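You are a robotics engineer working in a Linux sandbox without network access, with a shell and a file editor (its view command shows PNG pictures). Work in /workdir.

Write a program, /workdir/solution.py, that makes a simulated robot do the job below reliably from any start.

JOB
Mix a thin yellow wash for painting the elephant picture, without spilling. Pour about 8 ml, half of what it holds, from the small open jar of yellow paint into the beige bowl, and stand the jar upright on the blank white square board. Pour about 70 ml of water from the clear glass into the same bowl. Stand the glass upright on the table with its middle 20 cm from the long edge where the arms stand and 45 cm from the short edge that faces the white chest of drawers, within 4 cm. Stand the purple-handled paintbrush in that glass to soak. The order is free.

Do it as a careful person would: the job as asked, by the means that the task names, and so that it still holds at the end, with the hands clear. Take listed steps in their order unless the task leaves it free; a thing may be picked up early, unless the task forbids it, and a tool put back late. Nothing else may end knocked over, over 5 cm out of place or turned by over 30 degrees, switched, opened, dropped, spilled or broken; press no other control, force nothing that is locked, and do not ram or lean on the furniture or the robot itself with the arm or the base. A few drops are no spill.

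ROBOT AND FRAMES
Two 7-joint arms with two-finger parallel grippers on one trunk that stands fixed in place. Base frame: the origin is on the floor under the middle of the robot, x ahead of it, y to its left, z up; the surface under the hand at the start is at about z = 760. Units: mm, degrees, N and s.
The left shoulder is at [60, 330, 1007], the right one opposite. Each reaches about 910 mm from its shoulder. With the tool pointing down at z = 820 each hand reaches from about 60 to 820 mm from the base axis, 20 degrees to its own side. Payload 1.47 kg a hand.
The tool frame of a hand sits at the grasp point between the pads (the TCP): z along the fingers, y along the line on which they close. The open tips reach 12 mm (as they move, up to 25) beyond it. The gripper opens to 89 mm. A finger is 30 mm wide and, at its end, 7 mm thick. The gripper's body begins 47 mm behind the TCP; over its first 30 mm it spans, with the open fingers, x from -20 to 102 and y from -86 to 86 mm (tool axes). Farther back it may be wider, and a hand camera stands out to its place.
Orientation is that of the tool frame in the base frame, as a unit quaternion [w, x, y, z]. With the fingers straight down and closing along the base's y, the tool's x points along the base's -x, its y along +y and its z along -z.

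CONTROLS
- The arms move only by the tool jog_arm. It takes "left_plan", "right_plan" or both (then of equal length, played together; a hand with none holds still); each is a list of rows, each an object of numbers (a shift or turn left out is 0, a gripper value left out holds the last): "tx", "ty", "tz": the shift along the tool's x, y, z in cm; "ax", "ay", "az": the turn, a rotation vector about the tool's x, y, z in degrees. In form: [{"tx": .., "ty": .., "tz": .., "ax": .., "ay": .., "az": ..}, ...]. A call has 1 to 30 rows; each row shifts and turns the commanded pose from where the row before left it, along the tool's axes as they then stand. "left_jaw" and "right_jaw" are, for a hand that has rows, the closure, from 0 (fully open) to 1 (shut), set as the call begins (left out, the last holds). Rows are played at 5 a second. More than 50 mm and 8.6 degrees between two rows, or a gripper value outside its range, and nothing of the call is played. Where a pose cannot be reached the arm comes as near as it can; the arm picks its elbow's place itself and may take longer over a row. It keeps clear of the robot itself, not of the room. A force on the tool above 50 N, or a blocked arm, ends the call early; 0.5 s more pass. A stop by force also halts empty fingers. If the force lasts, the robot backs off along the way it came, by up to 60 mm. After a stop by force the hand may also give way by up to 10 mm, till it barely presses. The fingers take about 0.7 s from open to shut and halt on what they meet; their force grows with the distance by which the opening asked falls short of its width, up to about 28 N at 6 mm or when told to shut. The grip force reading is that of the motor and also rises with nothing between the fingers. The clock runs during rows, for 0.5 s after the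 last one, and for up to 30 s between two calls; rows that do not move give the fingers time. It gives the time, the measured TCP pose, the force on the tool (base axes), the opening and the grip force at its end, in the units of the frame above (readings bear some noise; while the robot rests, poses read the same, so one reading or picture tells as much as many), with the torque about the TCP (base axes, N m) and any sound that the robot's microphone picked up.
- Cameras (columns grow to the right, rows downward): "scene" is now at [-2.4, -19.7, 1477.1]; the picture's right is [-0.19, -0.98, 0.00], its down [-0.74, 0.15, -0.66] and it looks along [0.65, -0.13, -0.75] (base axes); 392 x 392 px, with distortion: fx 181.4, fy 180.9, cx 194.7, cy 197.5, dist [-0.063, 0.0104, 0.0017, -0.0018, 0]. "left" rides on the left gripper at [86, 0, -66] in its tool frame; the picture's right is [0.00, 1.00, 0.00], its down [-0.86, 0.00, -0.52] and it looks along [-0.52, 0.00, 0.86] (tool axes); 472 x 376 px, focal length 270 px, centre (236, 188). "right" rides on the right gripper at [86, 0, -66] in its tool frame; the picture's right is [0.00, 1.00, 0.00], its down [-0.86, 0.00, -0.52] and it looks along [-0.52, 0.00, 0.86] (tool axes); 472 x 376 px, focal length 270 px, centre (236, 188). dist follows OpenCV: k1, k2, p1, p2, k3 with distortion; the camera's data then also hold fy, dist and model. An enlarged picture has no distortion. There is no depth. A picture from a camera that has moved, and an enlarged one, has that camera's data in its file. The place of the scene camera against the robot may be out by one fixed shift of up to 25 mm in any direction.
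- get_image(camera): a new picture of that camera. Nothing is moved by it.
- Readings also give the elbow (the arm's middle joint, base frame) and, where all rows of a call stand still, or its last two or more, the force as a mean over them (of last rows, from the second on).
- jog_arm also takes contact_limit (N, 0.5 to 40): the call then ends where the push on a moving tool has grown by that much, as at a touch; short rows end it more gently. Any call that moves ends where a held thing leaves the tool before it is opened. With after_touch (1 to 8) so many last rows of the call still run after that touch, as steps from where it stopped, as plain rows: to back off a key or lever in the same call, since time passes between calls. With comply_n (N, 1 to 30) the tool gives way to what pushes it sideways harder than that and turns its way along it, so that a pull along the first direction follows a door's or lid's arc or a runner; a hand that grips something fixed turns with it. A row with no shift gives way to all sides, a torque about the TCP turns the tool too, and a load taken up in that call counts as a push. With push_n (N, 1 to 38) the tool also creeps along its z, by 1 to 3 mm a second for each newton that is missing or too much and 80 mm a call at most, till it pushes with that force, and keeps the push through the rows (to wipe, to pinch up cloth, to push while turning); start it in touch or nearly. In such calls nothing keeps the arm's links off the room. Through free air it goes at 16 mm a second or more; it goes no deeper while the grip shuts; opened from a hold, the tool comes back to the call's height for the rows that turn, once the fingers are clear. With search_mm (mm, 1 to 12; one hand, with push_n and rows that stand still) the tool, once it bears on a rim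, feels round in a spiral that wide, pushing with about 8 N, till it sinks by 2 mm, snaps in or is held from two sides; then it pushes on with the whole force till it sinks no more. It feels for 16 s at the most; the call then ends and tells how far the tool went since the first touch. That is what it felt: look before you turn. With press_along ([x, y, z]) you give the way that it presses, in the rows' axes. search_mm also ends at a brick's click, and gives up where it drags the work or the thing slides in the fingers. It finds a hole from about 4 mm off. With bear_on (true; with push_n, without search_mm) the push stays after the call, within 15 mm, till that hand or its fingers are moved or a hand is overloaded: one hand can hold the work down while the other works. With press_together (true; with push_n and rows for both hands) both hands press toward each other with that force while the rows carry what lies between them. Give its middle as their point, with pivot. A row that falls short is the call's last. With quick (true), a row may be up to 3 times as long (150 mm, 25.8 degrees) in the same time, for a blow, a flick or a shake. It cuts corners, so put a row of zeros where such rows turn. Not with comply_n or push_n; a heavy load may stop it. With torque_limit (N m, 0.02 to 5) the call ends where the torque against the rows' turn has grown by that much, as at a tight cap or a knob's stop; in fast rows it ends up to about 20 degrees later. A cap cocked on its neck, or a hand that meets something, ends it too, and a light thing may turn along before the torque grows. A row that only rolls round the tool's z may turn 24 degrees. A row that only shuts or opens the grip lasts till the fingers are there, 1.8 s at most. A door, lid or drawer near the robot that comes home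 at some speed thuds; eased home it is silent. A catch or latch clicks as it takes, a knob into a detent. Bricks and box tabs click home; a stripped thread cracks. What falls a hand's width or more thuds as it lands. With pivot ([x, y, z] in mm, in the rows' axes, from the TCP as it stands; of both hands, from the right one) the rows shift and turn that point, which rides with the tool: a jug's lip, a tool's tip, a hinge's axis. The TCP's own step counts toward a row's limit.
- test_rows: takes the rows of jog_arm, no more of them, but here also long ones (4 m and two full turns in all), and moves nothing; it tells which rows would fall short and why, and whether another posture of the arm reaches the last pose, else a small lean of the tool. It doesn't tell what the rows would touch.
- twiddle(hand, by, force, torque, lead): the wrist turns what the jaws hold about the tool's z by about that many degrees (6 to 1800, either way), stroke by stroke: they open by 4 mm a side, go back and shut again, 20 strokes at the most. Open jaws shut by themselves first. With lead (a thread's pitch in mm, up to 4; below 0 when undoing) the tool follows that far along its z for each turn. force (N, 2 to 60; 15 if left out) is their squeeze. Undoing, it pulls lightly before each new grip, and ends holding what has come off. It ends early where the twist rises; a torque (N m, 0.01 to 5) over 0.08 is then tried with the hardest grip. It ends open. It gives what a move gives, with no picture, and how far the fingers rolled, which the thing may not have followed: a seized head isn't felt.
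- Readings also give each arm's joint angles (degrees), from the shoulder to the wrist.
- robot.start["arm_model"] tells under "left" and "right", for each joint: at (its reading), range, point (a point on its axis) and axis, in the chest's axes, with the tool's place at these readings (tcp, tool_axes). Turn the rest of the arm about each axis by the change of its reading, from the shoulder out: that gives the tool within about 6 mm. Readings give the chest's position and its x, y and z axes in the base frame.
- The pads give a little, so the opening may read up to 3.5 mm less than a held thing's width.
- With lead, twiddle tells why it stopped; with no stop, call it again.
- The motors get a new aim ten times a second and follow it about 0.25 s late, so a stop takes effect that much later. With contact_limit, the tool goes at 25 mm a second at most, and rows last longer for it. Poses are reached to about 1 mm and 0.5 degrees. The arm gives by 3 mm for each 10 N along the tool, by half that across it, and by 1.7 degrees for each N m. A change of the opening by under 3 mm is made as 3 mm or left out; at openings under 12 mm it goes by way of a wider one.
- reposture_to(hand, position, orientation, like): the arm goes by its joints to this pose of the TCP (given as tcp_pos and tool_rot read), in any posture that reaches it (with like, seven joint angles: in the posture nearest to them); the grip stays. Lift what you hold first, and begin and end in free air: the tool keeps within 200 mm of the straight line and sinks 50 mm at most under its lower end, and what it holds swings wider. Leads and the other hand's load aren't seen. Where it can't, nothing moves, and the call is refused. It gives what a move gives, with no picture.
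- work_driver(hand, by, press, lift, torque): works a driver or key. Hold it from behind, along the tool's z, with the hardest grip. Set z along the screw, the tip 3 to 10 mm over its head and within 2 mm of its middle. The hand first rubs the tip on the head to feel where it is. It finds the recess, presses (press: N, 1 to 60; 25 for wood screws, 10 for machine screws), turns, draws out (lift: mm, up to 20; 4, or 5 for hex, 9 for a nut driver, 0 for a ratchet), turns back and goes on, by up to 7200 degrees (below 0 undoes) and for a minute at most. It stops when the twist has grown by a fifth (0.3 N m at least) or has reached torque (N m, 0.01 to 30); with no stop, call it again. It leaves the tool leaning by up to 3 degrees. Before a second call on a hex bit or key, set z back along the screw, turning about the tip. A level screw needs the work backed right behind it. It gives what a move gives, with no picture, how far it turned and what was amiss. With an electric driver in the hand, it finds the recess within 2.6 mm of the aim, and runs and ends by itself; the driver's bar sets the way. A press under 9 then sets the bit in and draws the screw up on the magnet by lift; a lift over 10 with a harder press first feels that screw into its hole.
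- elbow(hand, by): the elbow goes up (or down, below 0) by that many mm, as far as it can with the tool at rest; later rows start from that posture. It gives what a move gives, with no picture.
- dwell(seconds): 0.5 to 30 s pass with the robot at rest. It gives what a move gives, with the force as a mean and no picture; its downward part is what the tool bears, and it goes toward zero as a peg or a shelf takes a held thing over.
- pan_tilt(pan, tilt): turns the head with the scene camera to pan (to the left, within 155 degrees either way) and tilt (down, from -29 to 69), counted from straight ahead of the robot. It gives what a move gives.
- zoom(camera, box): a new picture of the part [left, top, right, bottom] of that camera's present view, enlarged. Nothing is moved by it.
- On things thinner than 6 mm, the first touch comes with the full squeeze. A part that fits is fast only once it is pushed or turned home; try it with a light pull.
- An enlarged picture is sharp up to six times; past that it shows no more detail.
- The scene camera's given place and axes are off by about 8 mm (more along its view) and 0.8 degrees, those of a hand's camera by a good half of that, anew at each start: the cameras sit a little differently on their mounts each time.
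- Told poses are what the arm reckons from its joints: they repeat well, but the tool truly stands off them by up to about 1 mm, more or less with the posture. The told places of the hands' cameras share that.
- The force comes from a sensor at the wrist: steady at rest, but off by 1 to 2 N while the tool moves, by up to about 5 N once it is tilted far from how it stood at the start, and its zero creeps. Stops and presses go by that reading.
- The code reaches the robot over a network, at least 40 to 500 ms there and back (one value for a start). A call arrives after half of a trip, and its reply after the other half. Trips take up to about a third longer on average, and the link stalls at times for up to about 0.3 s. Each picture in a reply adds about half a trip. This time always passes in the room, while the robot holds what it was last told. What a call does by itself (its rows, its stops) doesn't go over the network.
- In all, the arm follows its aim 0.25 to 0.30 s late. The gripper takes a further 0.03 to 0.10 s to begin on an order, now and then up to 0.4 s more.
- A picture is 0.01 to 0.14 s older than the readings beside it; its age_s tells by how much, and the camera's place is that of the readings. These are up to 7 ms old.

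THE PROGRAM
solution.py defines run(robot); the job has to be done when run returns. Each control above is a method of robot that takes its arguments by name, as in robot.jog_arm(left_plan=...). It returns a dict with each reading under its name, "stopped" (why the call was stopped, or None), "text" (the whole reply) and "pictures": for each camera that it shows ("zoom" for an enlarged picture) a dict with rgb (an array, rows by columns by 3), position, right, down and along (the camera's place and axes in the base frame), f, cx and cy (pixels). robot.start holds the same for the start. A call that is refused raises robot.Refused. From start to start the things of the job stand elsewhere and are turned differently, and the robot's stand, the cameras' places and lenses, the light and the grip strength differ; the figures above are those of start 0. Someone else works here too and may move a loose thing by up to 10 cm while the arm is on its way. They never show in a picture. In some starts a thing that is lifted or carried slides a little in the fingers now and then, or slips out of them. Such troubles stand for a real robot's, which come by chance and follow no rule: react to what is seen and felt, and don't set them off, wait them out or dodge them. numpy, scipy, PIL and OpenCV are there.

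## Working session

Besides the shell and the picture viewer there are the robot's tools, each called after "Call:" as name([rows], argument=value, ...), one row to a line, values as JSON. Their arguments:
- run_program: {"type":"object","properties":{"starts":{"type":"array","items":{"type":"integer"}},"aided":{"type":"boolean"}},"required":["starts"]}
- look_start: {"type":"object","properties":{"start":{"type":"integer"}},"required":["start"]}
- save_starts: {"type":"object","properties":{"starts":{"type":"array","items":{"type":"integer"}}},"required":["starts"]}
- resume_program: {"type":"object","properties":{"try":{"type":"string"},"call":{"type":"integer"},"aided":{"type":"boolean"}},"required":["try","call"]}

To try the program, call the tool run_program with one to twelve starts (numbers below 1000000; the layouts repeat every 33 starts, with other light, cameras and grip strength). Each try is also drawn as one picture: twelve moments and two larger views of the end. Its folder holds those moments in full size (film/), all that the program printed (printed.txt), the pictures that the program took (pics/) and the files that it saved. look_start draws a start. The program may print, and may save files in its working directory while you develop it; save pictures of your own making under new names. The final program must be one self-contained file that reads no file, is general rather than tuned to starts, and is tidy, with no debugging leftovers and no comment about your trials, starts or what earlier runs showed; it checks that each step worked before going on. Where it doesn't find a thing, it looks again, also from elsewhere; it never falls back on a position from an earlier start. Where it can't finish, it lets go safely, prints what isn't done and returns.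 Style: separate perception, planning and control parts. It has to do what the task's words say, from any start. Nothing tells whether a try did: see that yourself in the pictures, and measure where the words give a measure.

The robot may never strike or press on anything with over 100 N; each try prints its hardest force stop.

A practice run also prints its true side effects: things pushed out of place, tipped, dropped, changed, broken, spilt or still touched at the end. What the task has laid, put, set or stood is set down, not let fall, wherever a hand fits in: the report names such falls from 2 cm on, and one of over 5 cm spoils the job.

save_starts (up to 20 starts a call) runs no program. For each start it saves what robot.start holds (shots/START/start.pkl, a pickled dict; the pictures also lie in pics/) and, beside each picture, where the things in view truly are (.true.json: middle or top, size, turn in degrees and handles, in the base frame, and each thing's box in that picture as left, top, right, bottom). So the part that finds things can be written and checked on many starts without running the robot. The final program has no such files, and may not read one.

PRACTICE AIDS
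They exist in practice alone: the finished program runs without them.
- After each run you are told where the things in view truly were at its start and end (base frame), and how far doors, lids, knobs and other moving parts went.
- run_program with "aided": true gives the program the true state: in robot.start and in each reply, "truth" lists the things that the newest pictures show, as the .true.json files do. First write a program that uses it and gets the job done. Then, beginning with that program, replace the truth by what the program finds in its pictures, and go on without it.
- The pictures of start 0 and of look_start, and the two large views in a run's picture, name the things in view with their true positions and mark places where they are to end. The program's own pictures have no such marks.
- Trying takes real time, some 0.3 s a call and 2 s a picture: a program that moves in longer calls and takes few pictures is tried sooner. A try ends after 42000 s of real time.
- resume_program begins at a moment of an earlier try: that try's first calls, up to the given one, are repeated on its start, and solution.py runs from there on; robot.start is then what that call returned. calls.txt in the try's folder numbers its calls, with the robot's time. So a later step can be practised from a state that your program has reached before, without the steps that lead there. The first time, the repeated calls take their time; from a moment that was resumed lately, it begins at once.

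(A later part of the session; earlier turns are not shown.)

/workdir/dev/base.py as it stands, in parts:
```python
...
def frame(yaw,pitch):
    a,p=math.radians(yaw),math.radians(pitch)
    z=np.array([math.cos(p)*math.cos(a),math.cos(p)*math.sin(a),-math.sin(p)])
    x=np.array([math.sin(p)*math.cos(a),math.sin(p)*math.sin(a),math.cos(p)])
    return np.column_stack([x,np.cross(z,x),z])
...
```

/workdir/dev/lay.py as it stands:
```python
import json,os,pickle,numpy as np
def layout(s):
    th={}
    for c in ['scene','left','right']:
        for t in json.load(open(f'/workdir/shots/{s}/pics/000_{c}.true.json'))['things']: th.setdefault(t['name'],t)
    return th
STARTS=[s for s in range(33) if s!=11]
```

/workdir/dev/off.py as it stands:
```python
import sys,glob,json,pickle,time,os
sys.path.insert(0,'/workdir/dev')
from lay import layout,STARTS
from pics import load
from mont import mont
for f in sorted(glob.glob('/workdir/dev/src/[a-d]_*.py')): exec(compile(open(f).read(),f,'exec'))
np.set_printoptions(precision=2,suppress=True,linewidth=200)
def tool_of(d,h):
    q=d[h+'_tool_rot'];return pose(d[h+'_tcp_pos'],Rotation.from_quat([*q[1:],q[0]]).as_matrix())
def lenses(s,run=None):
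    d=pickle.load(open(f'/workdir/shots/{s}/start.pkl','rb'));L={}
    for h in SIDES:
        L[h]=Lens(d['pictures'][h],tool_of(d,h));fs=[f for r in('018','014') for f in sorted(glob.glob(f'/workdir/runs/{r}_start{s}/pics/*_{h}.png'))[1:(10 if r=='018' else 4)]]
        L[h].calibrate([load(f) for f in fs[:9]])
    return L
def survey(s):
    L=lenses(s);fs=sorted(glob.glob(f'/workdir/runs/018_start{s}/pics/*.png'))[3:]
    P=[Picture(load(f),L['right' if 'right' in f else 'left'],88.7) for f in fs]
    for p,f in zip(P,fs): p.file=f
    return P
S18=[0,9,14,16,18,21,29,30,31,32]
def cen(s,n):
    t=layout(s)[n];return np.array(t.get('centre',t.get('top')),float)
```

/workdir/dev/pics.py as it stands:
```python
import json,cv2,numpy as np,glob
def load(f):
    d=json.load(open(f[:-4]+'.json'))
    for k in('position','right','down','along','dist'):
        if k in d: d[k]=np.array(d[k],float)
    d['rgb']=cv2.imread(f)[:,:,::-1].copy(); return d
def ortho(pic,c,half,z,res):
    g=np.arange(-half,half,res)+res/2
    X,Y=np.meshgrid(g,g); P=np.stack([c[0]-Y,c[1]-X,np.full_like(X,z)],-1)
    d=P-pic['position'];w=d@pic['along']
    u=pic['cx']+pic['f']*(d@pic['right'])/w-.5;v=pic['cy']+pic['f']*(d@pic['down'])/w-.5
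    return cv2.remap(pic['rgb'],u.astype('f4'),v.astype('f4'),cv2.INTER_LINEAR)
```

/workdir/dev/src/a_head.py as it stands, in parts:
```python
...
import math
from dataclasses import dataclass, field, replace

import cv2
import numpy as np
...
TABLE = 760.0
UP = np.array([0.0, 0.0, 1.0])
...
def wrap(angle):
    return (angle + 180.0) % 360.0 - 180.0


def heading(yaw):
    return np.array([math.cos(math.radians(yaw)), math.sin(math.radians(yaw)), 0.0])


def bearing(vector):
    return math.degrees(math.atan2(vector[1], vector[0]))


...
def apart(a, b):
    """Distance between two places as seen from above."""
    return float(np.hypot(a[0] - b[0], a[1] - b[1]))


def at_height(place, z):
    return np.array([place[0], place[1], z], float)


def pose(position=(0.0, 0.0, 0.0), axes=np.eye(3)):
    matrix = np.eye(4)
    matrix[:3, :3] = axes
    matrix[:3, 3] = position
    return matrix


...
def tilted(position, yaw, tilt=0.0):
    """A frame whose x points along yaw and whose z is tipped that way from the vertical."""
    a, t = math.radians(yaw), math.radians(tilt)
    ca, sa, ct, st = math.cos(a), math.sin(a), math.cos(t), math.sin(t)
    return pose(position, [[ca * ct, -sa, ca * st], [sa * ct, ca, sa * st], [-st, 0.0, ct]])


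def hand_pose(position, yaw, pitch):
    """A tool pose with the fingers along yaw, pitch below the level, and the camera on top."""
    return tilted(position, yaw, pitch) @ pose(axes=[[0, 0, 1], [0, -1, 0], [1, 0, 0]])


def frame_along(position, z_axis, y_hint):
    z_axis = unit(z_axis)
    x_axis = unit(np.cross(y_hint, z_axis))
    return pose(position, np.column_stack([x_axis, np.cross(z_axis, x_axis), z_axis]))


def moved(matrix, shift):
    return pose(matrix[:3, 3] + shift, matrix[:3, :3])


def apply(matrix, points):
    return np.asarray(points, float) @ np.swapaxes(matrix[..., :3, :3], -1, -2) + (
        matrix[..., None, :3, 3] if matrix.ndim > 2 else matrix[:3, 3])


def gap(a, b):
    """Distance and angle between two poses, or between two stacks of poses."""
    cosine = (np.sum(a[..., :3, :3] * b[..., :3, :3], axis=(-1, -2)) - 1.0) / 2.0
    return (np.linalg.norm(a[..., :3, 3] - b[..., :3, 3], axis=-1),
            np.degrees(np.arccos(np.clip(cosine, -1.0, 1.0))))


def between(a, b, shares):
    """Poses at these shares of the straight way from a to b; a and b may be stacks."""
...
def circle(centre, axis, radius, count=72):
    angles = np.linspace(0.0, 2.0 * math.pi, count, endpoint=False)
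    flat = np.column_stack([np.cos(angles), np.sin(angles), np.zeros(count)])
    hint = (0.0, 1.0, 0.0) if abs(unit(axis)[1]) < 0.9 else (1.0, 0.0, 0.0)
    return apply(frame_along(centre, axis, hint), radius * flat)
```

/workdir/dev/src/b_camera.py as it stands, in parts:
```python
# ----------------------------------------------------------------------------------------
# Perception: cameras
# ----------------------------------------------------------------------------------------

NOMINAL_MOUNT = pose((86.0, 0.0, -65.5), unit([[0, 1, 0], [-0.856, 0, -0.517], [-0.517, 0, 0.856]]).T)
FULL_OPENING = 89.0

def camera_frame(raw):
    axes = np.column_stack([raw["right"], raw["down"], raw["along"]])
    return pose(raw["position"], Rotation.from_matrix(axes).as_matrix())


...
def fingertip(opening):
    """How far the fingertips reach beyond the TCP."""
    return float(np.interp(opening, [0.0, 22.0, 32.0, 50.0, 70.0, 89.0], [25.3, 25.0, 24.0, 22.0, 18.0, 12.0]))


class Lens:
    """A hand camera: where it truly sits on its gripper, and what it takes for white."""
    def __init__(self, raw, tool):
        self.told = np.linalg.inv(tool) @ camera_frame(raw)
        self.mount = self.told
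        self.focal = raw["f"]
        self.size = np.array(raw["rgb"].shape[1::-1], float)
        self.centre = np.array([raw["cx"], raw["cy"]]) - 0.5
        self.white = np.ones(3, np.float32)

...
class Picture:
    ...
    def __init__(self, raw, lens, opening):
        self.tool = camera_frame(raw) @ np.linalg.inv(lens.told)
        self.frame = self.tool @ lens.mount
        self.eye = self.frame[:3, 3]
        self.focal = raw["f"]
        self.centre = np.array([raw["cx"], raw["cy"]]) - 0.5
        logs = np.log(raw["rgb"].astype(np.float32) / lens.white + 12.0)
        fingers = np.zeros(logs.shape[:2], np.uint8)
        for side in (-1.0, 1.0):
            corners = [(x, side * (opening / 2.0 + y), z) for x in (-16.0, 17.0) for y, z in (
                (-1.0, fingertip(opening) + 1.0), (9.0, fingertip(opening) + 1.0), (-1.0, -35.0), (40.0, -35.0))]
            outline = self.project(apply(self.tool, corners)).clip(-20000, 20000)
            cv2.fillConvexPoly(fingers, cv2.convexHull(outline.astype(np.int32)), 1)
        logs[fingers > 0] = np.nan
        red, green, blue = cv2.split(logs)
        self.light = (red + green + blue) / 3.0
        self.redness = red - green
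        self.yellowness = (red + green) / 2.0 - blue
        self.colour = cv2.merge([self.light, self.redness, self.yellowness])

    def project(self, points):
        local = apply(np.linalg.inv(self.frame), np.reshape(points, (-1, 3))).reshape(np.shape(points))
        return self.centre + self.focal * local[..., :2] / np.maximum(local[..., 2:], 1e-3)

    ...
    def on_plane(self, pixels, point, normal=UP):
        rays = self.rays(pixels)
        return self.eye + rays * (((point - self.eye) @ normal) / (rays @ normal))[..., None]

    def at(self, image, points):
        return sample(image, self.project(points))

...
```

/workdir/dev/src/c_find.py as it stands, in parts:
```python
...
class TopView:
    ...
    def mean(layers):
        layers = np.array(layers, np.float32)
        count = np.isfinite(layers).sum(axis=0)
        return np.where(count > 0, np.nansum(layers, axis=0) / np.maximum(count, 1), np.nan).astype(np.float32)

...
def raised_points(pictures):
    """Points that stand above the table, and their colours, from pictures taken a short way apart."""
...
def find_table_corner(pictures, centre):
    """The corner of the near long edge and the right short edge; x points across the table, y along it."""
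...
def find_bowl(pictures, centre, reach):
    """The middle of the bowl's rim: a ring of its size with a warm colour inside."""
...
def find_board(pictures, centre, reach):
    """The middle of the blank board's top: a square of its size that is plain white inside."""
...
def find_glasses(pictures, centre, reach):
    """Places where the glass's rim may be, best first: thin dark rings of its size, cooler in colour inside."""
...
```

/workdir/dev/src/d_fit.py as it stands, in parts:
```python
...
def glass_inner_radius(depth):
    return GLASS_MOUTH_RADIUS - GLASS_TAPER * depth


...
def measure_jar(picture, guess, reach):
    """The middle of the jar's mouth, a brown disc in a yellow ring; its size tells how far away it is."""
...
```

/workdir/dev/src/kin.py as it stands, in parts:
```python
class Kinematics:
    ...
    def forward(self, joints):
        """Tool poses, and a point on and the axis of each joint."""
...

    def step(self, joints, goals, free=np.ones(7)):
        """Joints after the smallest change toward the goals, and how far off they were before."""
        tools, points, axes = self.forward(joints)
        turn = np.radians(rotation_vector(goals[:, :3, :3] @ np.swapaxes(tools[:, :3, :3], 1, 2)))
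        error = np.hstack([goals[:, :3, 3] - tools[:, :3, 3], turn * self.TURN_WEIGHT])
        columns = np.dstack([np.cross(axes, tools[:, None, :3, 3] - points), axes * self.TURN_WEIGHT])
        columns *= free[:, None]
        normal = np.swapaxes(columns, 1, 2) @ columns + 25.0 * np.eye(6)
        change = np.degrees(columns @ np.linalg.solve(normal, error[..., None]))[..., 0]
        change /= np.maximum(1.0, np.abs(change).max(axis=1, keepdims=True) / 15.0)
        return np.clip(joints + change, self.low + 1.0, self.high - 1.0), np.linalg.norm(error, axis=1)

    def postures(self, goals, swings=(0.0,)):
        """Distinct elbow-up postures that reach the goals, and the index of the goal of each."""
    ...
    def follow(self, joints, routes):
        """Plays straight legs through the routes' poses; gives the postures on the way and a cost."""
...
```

```bash
cd /workdir
python3 - <<'E'
p='dev/src/b_camera.py';s=open(p).read()
s=s.replace('''        self.told = np.linalg.inv(tool) @ camera_frame(raw)
        self.mount = self.told
''','''        self.bias = raw["position"] - (tool @ NOMINAL_MOUNT)[:3, 3]
        self.mount = NOMINAL_MOUNT
''').replace("self.tool = camera_frame(raw) @ np.linalg.inv(lens.told)","self.tool = moved(camera_frame(raw), -lens.bias) @ np.linalg.inv(NOMINAL_MOUNT)")
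open(p,'w').write(s)
E
git -C /workdir status >/dev/null 2>&1 || true
cp dev/src/kin.py dev/kin_old.py
python3 - <<'E'
k=open('/workdir/dev/kin_old.py').read().rstrip()+'\n'
k=k.replace('''    def step(self, joints''','''    def bones(self, joints):
        """Points along the arm, from the shoulder to the hand, for postures in an array of any shape."""
        tools, points, _ = self.forward(joints.reshape(-1, 7))
        shoulder, elbow, wrist = points[:, 0], points[:, 3], points[:, 5]
        hand = apply(tools, [(0.0, 0.0, -240.0), (0.0, 0.0, -150.0), (30.0, 0.0, -60.0)])
        arm = np.concatenate([np.linspace(shoulder, elbow, 3, endpoint=False), np.linspace(elbow, wrist, 5)])
        return np.hstack([np.swapaxes(arm, 0, 1), hand]).reshape(joints.shape[:-1] + (-1, 3))

    def step(self, joints''')
open('/workdir/dev/src/e_kin.py','w').write('''
# ----------------------------------------------------------------------------------------
# Planning: the arms and the room
# ----------------------------------------------------------------------------------------

'''+k+'''

def box_points(xs, ys, zs, spacing):
    """Points on the faces of a box."""
    lines = [np.linspace(low, high, math.ceil(abs(high - low) / spacing) + 1) for low, high in (xs, ys, zs)]
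    points = np.stack(np.meshgrid(*lines, indexing="ij"), axis=-1)
    faces = np.ones(points.shape[:3], bool)
    faces[1:-1, 1:-1, 1:-1] = False
    return points[faces]


@lru_cache
def gripper_points(opening):
    """The outside of the gripper, its camera and its wrist, in the tool's frame."""
    pad, tip = opening / 2.0, fingertip(opening)
    knuckle = max(pad + 42.0, 60.0)
    finger = np.vstack([box_points((-15.0, 16.0), (pad, pad + 8.0), (tip - 15.0, tip), 11.0),
                        box_points((-15.0, 16.0), (pad, pad + 20.0), (tip - 45.0, tip - 30.0), 16.0)])
    return np.vstack([finger, finger * (1.0, -1.0, 1.0),
                      box_points((-20.0, 20.0), (-knuckle, knuckle), (-77.0, -47.0), 21.0),
                      box_points((40.0, 102.0), (-45.0, 45.0), (-95.0, -47.0), 24.0),
                      box_points((-38.0, 38.0), (-60.0, 60.0), (-150.0, -95.0), 28.0),
                      box_points((-45.0, 45.0), (-45.0, 45.0), (-280.0, -175.0), 35.0)])


class Relief:
    """The heights of all that stands on the table, grown by a margin."""

    STEP, ORIGIN, CELLS = 4.0, np.array([0.0, -1000.0]), np.array([350, 500])

    def __init__(self, points, margin):
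        heights = np.zeros(self.CELLS, np.float32)
        np.maximum.at(heights, self.cells(points), points[:, 2])
        offsets = self.STEP * np.arange(-(margin // self.STEP), margin // self.STEP + 1)
        squares = margin ** 2 - offsets ** 2 - offsets[:, None] ** 2
        grown = ndimage.grey_dilation(heights, footprint=squares >= 0, structure=np.sqrt(np.abs(squares)))
        self.heights = np.maximum(grown, TABLE + 2.0)

    def cells(self, points):
        cells = np.clip(np.rint((points[..., :2] - self.ORIGIN) / self.STEP), 0, self.CELLS - 1).astype(int)
        return cells[..., 0], cells[..., 1]

    def shortfall(self, tools, shape):
        """How far each of these poses has to rise for a shape, given in its frame, to be clear."""
        points = apply(np.array(tools), shape)
        return np.maximum(0.0, (self.heights[self.cells(points)] - points[..., 2]).max(axis=-1))


class Room:
    """What is known of the table: the places of the job's things, and raised points for all else."""

    RADII = {"jar": JAR_RADIUS, "glass": GLASS_RADIUS + 2.0, "bowl": BOWL_RADIUS + 2.0}

    def __init__(self):
        self.clutter = np.empty((0, 3))
        self.places = {}
        self.glass_goal = None

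    def set_clutter(self, points):
        for name, radius in self.RADII.items():
            if name in self.places:
                points = points[np.linalg.norm(points[:, :2] - self.places[name][:2], axis=1) > radius + 9.0]
        self.clutter = points

    def points(self, without):
        discs = [circle(self.places[name], UP, ring, 100) for name, radius in self.RADII.items()
                 if name in self.places and name not in without for ring in np.arange(radius, 0.0, -4.0)]
        return np.vstack([self.clutter, *discs])
''')
p='/workdir/dev/src/a_head.py';s=open(p).read()
s=s.replace("from dataclasses import dataclass, field, replace\n","from dataclasses import dataclass\nfrom functools import lru_cache, partial\n")
open(p,'w').write(s)
E
cat > dev/src/f_plan.py <<'E'

# ----------------------------------------------------------------------------------------
# Planning: grasps, pours and routes
# ----------------------------------------------------------------------------------------

TRANSIT = TABLE + 240.0
STAND_OFF = 120.0
BRUSH_OPENING, BRUSH_LEAN = 22.0, 32.0
TRUNK = np.linspace((0.0, 0.0, 900.0), (0.0, 0.0, 1500.0), 7)


@dataclass(frozen=True)
class Vessel:
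    """A thing to pour from. Its frame sits in the middle of its mouth, with z along it."""

    name: str
    radius: float
    lip: float
    height: float
    opening: float
    widths: tuple
    safe_tilt: float
    last_tilt: float

    def grip(self, pitch):
        """The tool's pose in this frame for the deepest grasp that clears both the table and the palm."""
        sine, cosine = math.sin(math.radians(pitch)), math.cos(math.radians(pitch))
        short = min(11.0, self.radius / 2.0)
        depth = min(self.height - 7.0 - fingertip(2.0 * self.radius) * sine - 15.0 * cosine,
                    (40.0 - (self.radius - short) * cosine) / sine)
        return hand_pose((-short, 0.0, -depth), 0.0, pitch)

    def held_shape(self, hold):
        """The gripper with this vessel in it, in the tool's frame."""
        rings = [circle((0.0, 0.0, -self.height), UP, share * self.radius, 12) for share in (0.5, 1.0)]
        return np.vstack([gripper_points(2.0 * self.radius), apply(np.linalg.inv(hold), np.vstack(rings))])


JAR = Vessel("jar", JAR_RADIUS, 12.0, JAR_HEIGHT, 50.0, (20.0, 36.0), 45.0, 130.0)
GLASS = Vessel("glass", GLASS_RADIUS + 1.0, GLASS_RADIUS, GLASS_HEIGHT, FULL_OPENING, (60.0, 76.0), 30.0, 75.0)


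def water_at_level(level):
    """The water in the upright glass when its surface is this far below the rim."""
    depths = np.linspace(level, GLASS_DEPTH, 50)
    return float(np.mean(math.pi * glass_inner_radius(depths) ** 2) * (GLASS_DEPTH - level) / 1000.0)


def water_at_tilt(tilt):
    """The most water that the glass holds at this tilt."""
    depths = (np.arange(100) + 0.5) * GLASS_DEPTH / 100.0
    radii = glass_inner_radius(depths)
    angles = np.arccos(np.clip((GLASS_MOUTH_RADIUS - depths / math.tan(math.radians(tilt))) / radii, -1.0, 1.0))
    return float(np.mean(radii ** 2 * (angles - np.sin(angles) * np.cos(angles))) * GLASS_DEPTH / 1000.0)


def tilt_that_leaves(water):
    return brentq(lambda tilt: water_at_tilt(tilt) - np.clip(water, 15.0, 200.0), 5.0, 85.0)


def viewpoint(target, yaw, elevation, distance):
    """The tool's pose at which its camera looks along yaw and down by elevation at the target."""
    axes = hand_pose(np.zeros(3), yaw, elevation - 31.1)[:3, :3]
    eye = target - distance * tilted(np.zeros(3), yaw, elevation)[:3, 0]
    return pose(eye - axes @ NOMINAL_MOUNT[:3, 3], axes)


def raised_to(tool, z):
    return moved(tool, max(0.0, z - tool[2, 3]) * UP)


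class Pour:
    """The tool's poses while a vessel tips about its lip over the bowl, as low as the room allows."""

    PAST_MIDDLE = 5.0

    def __init__(self, vessel, hold, bowl, yaw, relief):
        self.yaw = yaw
        self.lip = at_height(bowl, TABLE + BOWL_HEIGHT) + self.PAST_MIDDLE * heading(yaw)
        self.lip_to_tool = pose((-vessel.lip, 0.0, 0.0)) @ hold
        self.tilts = np.arange(0.0, vessel.last_tilt + 1.0, 5.0)
        wall = np.radians(np.maximum(85.0 - self.tilts, 0.0))
        overhang = np.minimum(vessel.height * np.cos(wall), BOWL_RADIUS + self.PAST_MIDDLE + 4.0)
        self.heights = np.maximum(overhang * np.tan(wall), 10.0) + np.interp(self.tilts, (0.0, 40.0), (16.0, 6.0))
        lift = relief.shortfall(self.poses(self.tilts), gripper_points(2.0 * vessel.radius))
        self.heights += ndimage.uniform_filter1d(ndimage.maximum_filter1d(lift, 3), 3)
        self.approach = moved(self.poses([0.0])[0], 10.0 * UP - STAND_OFF * heading(yaw))

    def poses(self, tilts):
        return [tilted(self.lip + np.interp(tilt, self.tilts, self.heights) * UP, self.yaw, tilt) @ self.lip_to_tool
                for tilt in tilts]

    def sweep(self, first, last):
        return self.poses(np.linspace(first, last, math.ceil(abs(last - first) / 5.0) + 1))


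@dataclass
class Leg:
    """One stage of a plan: the carry that leads to it and the tool's poses in it."""

    carry: list
    poses: list
    yaw: float
    cost: float


@dataclass
class Plan:
    """The stages chosen so far; hold is the tool's pose in the frame of the thing that it holds."""

    tool: np.ndarray
    hold: np.ndarray
    track: np.ndarray
    cost: float = 0.0
    legs: tuple = ()


class Planner:
    """Chooses one arm's grasps and routes, stage by stage, so that the later stages stay within reach."""

    def __init__(self, kinematics, room, other_bones, without=()):
        self.kinematics = kinematics
        self.others = cKDTree(np.vstack([np.reshape(other_bones, (-1, 3)), TRUNK]))
        self.tight, self.near, self.wide = (Relief(room.points(without), margin) for margin in (5.0, 13.0, 25.0))

    def crowding(self, tracks):
        """A cost for postures near the other arm or the trunk, or with the wrist low over things."""
        bones = self.kinematics.bones(tracks)[..., 2:, :]
        distance = self.others.query(bones, distance_upper_bound=240.0)[0].min(axis=(1, 2))
        low = (self.wide.heights[self.wide.cells(bones[..., :-2, :])] - bones[..., :-2, 2]).max(axis=(1, 2))
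        return np.where((distance < 150.0) | (low > -35.0), np.inf, np.maximum(0.0, 1.0 - distance / 240.0) * 4.0)

    def nearness(self, tools, shape):
        """A cost for poses at which the shape comes near other things; infinite where it would touch."""
        if self.tight.shortfall(tools, shape).max() > 0.0:
            return math.inf
        return min(1.0, self.near.shortfall(tools, shape).max() / 10.0) + min(
            0.5, self.wide.shortfall(tools, shape).max() / 40.0)

    def carry(self, start, end, shape):
        """Up, across and down from one pose to another, no higher than what lies between requires."""
        level = max(start[2, 3], end[2, 3])
        length, angle = gap(start, end)
        path = between(raised_to(start, level), raised_to(end, level), np.linspace(0, 1, int(length / 15 + angle / 6) + 2))
        level += self.wide.shortfall(path, shape).max()
        return [raised_to(start, level), raised_to(end, level), end]

    def starts(self, tools, holds, costs):
        """Plans that begin at these poses, in each posture that reaches them."""
        if not len(tools):
            return []
        joints, index = self.kinematics.postures(np.array(tools), (-35.0, 0.0, 35.0))
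        return [Plan(tools[i], holds[i], posture[None], costs[i]) for posture, i in zip(joints, index)]

    def search(self, plans, *stages):
        """The best plans that lead through all the stages, best first."""
        for stage, width in zip(stages, (24, 10, 10)):
            options = [(plan, leg) for plan in plans for leg in stage(plan) if leg.cost < math.inf]
            if not options:
                return []
            tracks, costs = self.kinematics.follow(np.array([plan.track[-1] for plan, _ in options]),
                                                   np.array([leg.carry + leg.poses for _, leg in options]))
            costs += self.crowding(tracks[:, ::2]) + [plan.cost + leg.cost for plan, leg in options]
            plans = [Plan(leg.poses[-1], plan.hold, np.vstack([plan.track, track]), cost, plan.legs + (leg,))
                     for (plan, leg), track, cost in zip(options, tracks, costs) if cost < math.inf]
            plans = sorted(plans, key=lambda plan: plan.cost)[:width]
        return plans

    def posture_for(self, tools):
        """The first of these poses that is easily reached, with a posture for it; None if there is none."""
        plans = self.starts(tools, tools, 0.3 * np.arange(len(tools)))
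        plans = self.search(plans, lambda plan: [Leg([], [plan.tool], 0.0, abs(plan.track[0, 4]) / 300.0)])
        return (plans[0].tool, plans[0].track[0]) if plans else None

    def yaws(self, place, spread, step):
        return bearing(place - self.kinematics.shoulder) + np.arange(-spread, spread + 1.0, step)

    def grasp_vessel(self, vessel, frame, *later):
        """Plans whose first leg goes from above down to a grasp of the vessel at this frame."""
        def grasp(plan):
            yaw = bearing(plan.tool[:3, 2])
            upright = tilted(frame[:3, 3], yaw)
            tool = frame_along(frame[:3, 3], frame[:3, 2], upright[:3, 1]) @ plan.hold
            hover = moved(tool, (42.0 - plan.hold[2, 3]) * frame[:3, 2])
            lifted = moved(upright @ plan.hold, 35.0 * UP)
            cost = self.nearness([hover, tool, lifted], gripper_points(vessel.opening))
            yield Leg([hover], [tool, lifted], yaw, cost)

        options = [(yaw, pitch) for yaw in self.yaws(frame[:3, 3], 60.0, 15.0) for pitch in range(30, 56, 5)]
        tools = [hand_pose(at_height(frame[:3, 3], TRANSIT), yaw, pitch) for yaw, pitch in options]
        return self.search(self.starts(tools, [vessel.grip(pitch) for _, pitch in options],
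                                       [(pitch - 30.0) / 25.0 for _, pitch in options]), grasp, *later)

    def pours(self, vessel, bowl, plan):
        shape = vessel.held_shape(plan.hold)
        for yaw in self.yaws(bowl, 120.0, 20.0):
            if abs(wrap(yaw - bearing(plan.tool[:3, 2]))) < 165.0:
                pour = Pour(vessel, plan.hold, bowl, yaw, self.near)
                carry = self.carry(plan.tool, pour.approach, shape)
                poses = pour.poses(vessel.last_tilt * np.array([0.0, 0.5, 1.0, 0.5, 0.0])) + [pour.approach]
                blocked = self.near.shortfall([pour.approach], shape)[0] > 0.0
                yield Leg(carry, poses, yaw, math.inf if blocked else pour.heights[-4] / 60.0 + carry[0][2, 3] / 150.0 - 5.5)

    def set_downs(self, vessel, places, plan):
        """Ways to stand the vessel on one of these places; the first place is the best."""
        shape = vessel.held_shape(plan.hold)
        for yaw in bearing(plan.tool[:3, 2]) + np.arange(-160.0, 161.0, 20.0):
            for place in places:
                tool = tilted(place + vessel.height * UP, yaw) @ plan.hold
                above = moved(tool, 60.0 * UP)
                cost = self.nearness([tool, above], gripper_points(vessel.opening)) + self.nearness([moved(tool, 4.0 * UP)], shape)
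                if cost < math.inf:
                    approach = moved(above, -STAND_OFF * heading(yaw))
                    approach = moved(approach, self.wide.shortfall([approach], shape)[0] * UP)
                    yield Leg(self.carry(plan.tool, approach, shape), [above, tool, raised_to(tool, TRANSIT - 40.0), above],
                              yaw, cost + apart(place, places[0]) / 10.0)
                    break

    def grasp_brush(self, brush, distances, *later):
        """Plans whose first leg goes down over the brush's handle, at one of these distances from its tip."""
        def grasp(plan):
            tool = brush @ plan.hold
            hover = moved(tool, 45.0 * UP)
            yield Leg([hover], [tool, hover], 0.0, self.nearness([moved(tool, 5.0 * UP), hover], gripper_points(BRUSH_OPENING)))

        tools = [hand_pose(at_height(apply(brush, (0.0, 0.0, distance)), TABLE + fingertip(BRUSH_OPENING)),
                           bearing(brush[:3, 2]), 90.0) for distance in distances]
        return self.search(self.starts([raised_to(tool, TRANSIT) for tool in tools],
                                       [np.linalg.inv(brush) @ tool for tool in tools],
                                       0.3 * np.arange(len(tools))), grasp, *later)

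    def insertions(self, glass, plan):
        shape = np.vstack([gripper_points(6.0), apply(np.linalg.inv(plan.hold), np.outer(np.arange(0.0, BRUSH_LENGTH, 10.0), UP))])
        for yaw in np.arange(-180.0, 180.0, 20.0):
            poses = insertion_poses(glass, yaw, plan.hold)
            if gap(plan.tool, poses[0])[1] < 170.0:
                yield Leg(self.carry(plan.tool, poses[0], shape), poses[1:], yaw,
                          self.nearness(poses, gripper_points(BRUSH_OPENING)))

    def watch(self, target, yaw):
        """A pose and a posture from which to see the upright plane along yaw through the target, or None."""
        views = [(abs(turn) / 40.0 + abs(elevation - 35.0) / 25.0, viewpoint(target, yaw + side + turn, elevation, distance))
                 for side in (-90.0, 90.0) for turn in (-40.0, -20.0, 0.0, 20.0, 40.0)
                 for elevation in (35.0, 48.0) for distance in (330.0, 400.0)]
        views = [(cost, tool) for cost, tool in views if tool[2, 3] >= TRANSIT - 20.0]
        plans = self.search(self.starts([tool for _, tool in views], [None] * len(views), [cost for cost, _ in views]),
                            lambda plan: [Leg([], [plan.tool], 0.0, 0.0)])
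        return (plans[0].tool, plans[0].track[0]) if plans else None


def insertion_poses(glass, yaw, hold):
    """Tool poses with the brush's tip over the glass, in its mouth and at its floor, and for backing away."""
    tips = (glass + 45.0 * UP, glass + 8.0 * UP, glass - (GLASS_DEPTH - 3.0) * UP - 18.0 * heading(yaw))
    poses = [tilted(tip, yaw, BRUSH_LEAN) @ hold for tip in tips]
    return poses + [poses[-1] @ pose((0.0, 0.0, -70.0))]
E
rm dev/src/kin.py
sed -i "s#\[a-d\]_\*.py#[a-f]_*.py#" dev/off.py
cat > dev/t6.py <<'E'
exec(open('/workdir/dev/off.py').read())
for s in S18:
    P=survey(s);T=cen(s,'craft table top');t=time.time()
    R=[raised_points([P[i+1],P[i],P[i+2]]) for i in range(1,19,3)];pts=np.vstack([r[0] for r in R]);col=np.vstack([r[1] for r in R])
    pickle.dump((pts,col),open(f'dev/cloud{s}.pkl','wb'))
    c=find_table_corner(P[:19],(450,-450));Q=P[2:19:3];j=at_height(cen(s,'paint jar'),798)
    e=lambda a,n:None if a is None else (a-cen(s,n))[:2].round(1)
    J=[measure_jar(p,p.on_plane(p.centre,j),500) for p in P[1:19]];J=[e(p.on_plane(p.project(m),j),'paint jar').tolist() for p,m in zip(P[1:19],J) if m is not None]
    print(s,len(pts),'corner',(c[:2,3]-T[:2]+[410,750]).round(1),'bowl',e(find_bowl(Q,(600,50),520),'bead bowl'),'board',e(find_board(Q,(600,50),450),'blank board'),'glass',e(find_glasses(Q,(600,50),520)[0],'rinsing glass'),len(J),J[::2])
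E
python3 dev/t6.py
```

```text
0 20840 corner [2.2 1.6] bowl [ 0.  -0.5] board [-3.  0.] glass [-1.  2.] 3 [[0.3, -0.3], [0.1, -1.1]]
9 22819 corner [1.5 2.6] bowl [-0.5 -0.5] board [-0.5 -1. ] glass [ 0.  -2.5] 0 []
14 18373 corner [2.1 0.8] bowl [0.5 2. ] board [-2.5  0.5] glass [-1.5  1. ] 1 [[0.8, -0.2]]
16 20893 corner [10.2  2.2] bowl [ 3.5 -2. ] board [ 1. -1.] glass [5.5 0. ] 0 []
18 17634 corner [10.6  0.1] bowl [ 4. -1.] board [0. 0.] glass [-1.  -0.5] 0 []
21 15502 corner [3.8 1.3] bowl [ 4. -2.] board [-2.   1.5] glass [ 2.5 -0.5] 1 [[-0.9, 0.3]]
29 22146 corner [5.4 2.8] bowl [ 1.5 -1. ] board [ 2.5 -2. ] glass [ 4.5 -1. ] 0 []
30 19135 corner [7.3 5.3] bowl [2. 0.] board [ 3.  -0.5] glass [ 0.  -3.5] 2 [[2.0, -0.2]]
31 18942 corner [2.5 0.2] bowl [ 2.5 -2.5] board [ 2.5 -2.5] glass [-1.5 -3.5] 0 []
32 18118 corner [6.  6.6] bowl [4.5 3. ] board [3.  2.5] glass [3.  0.5] 0 []
```

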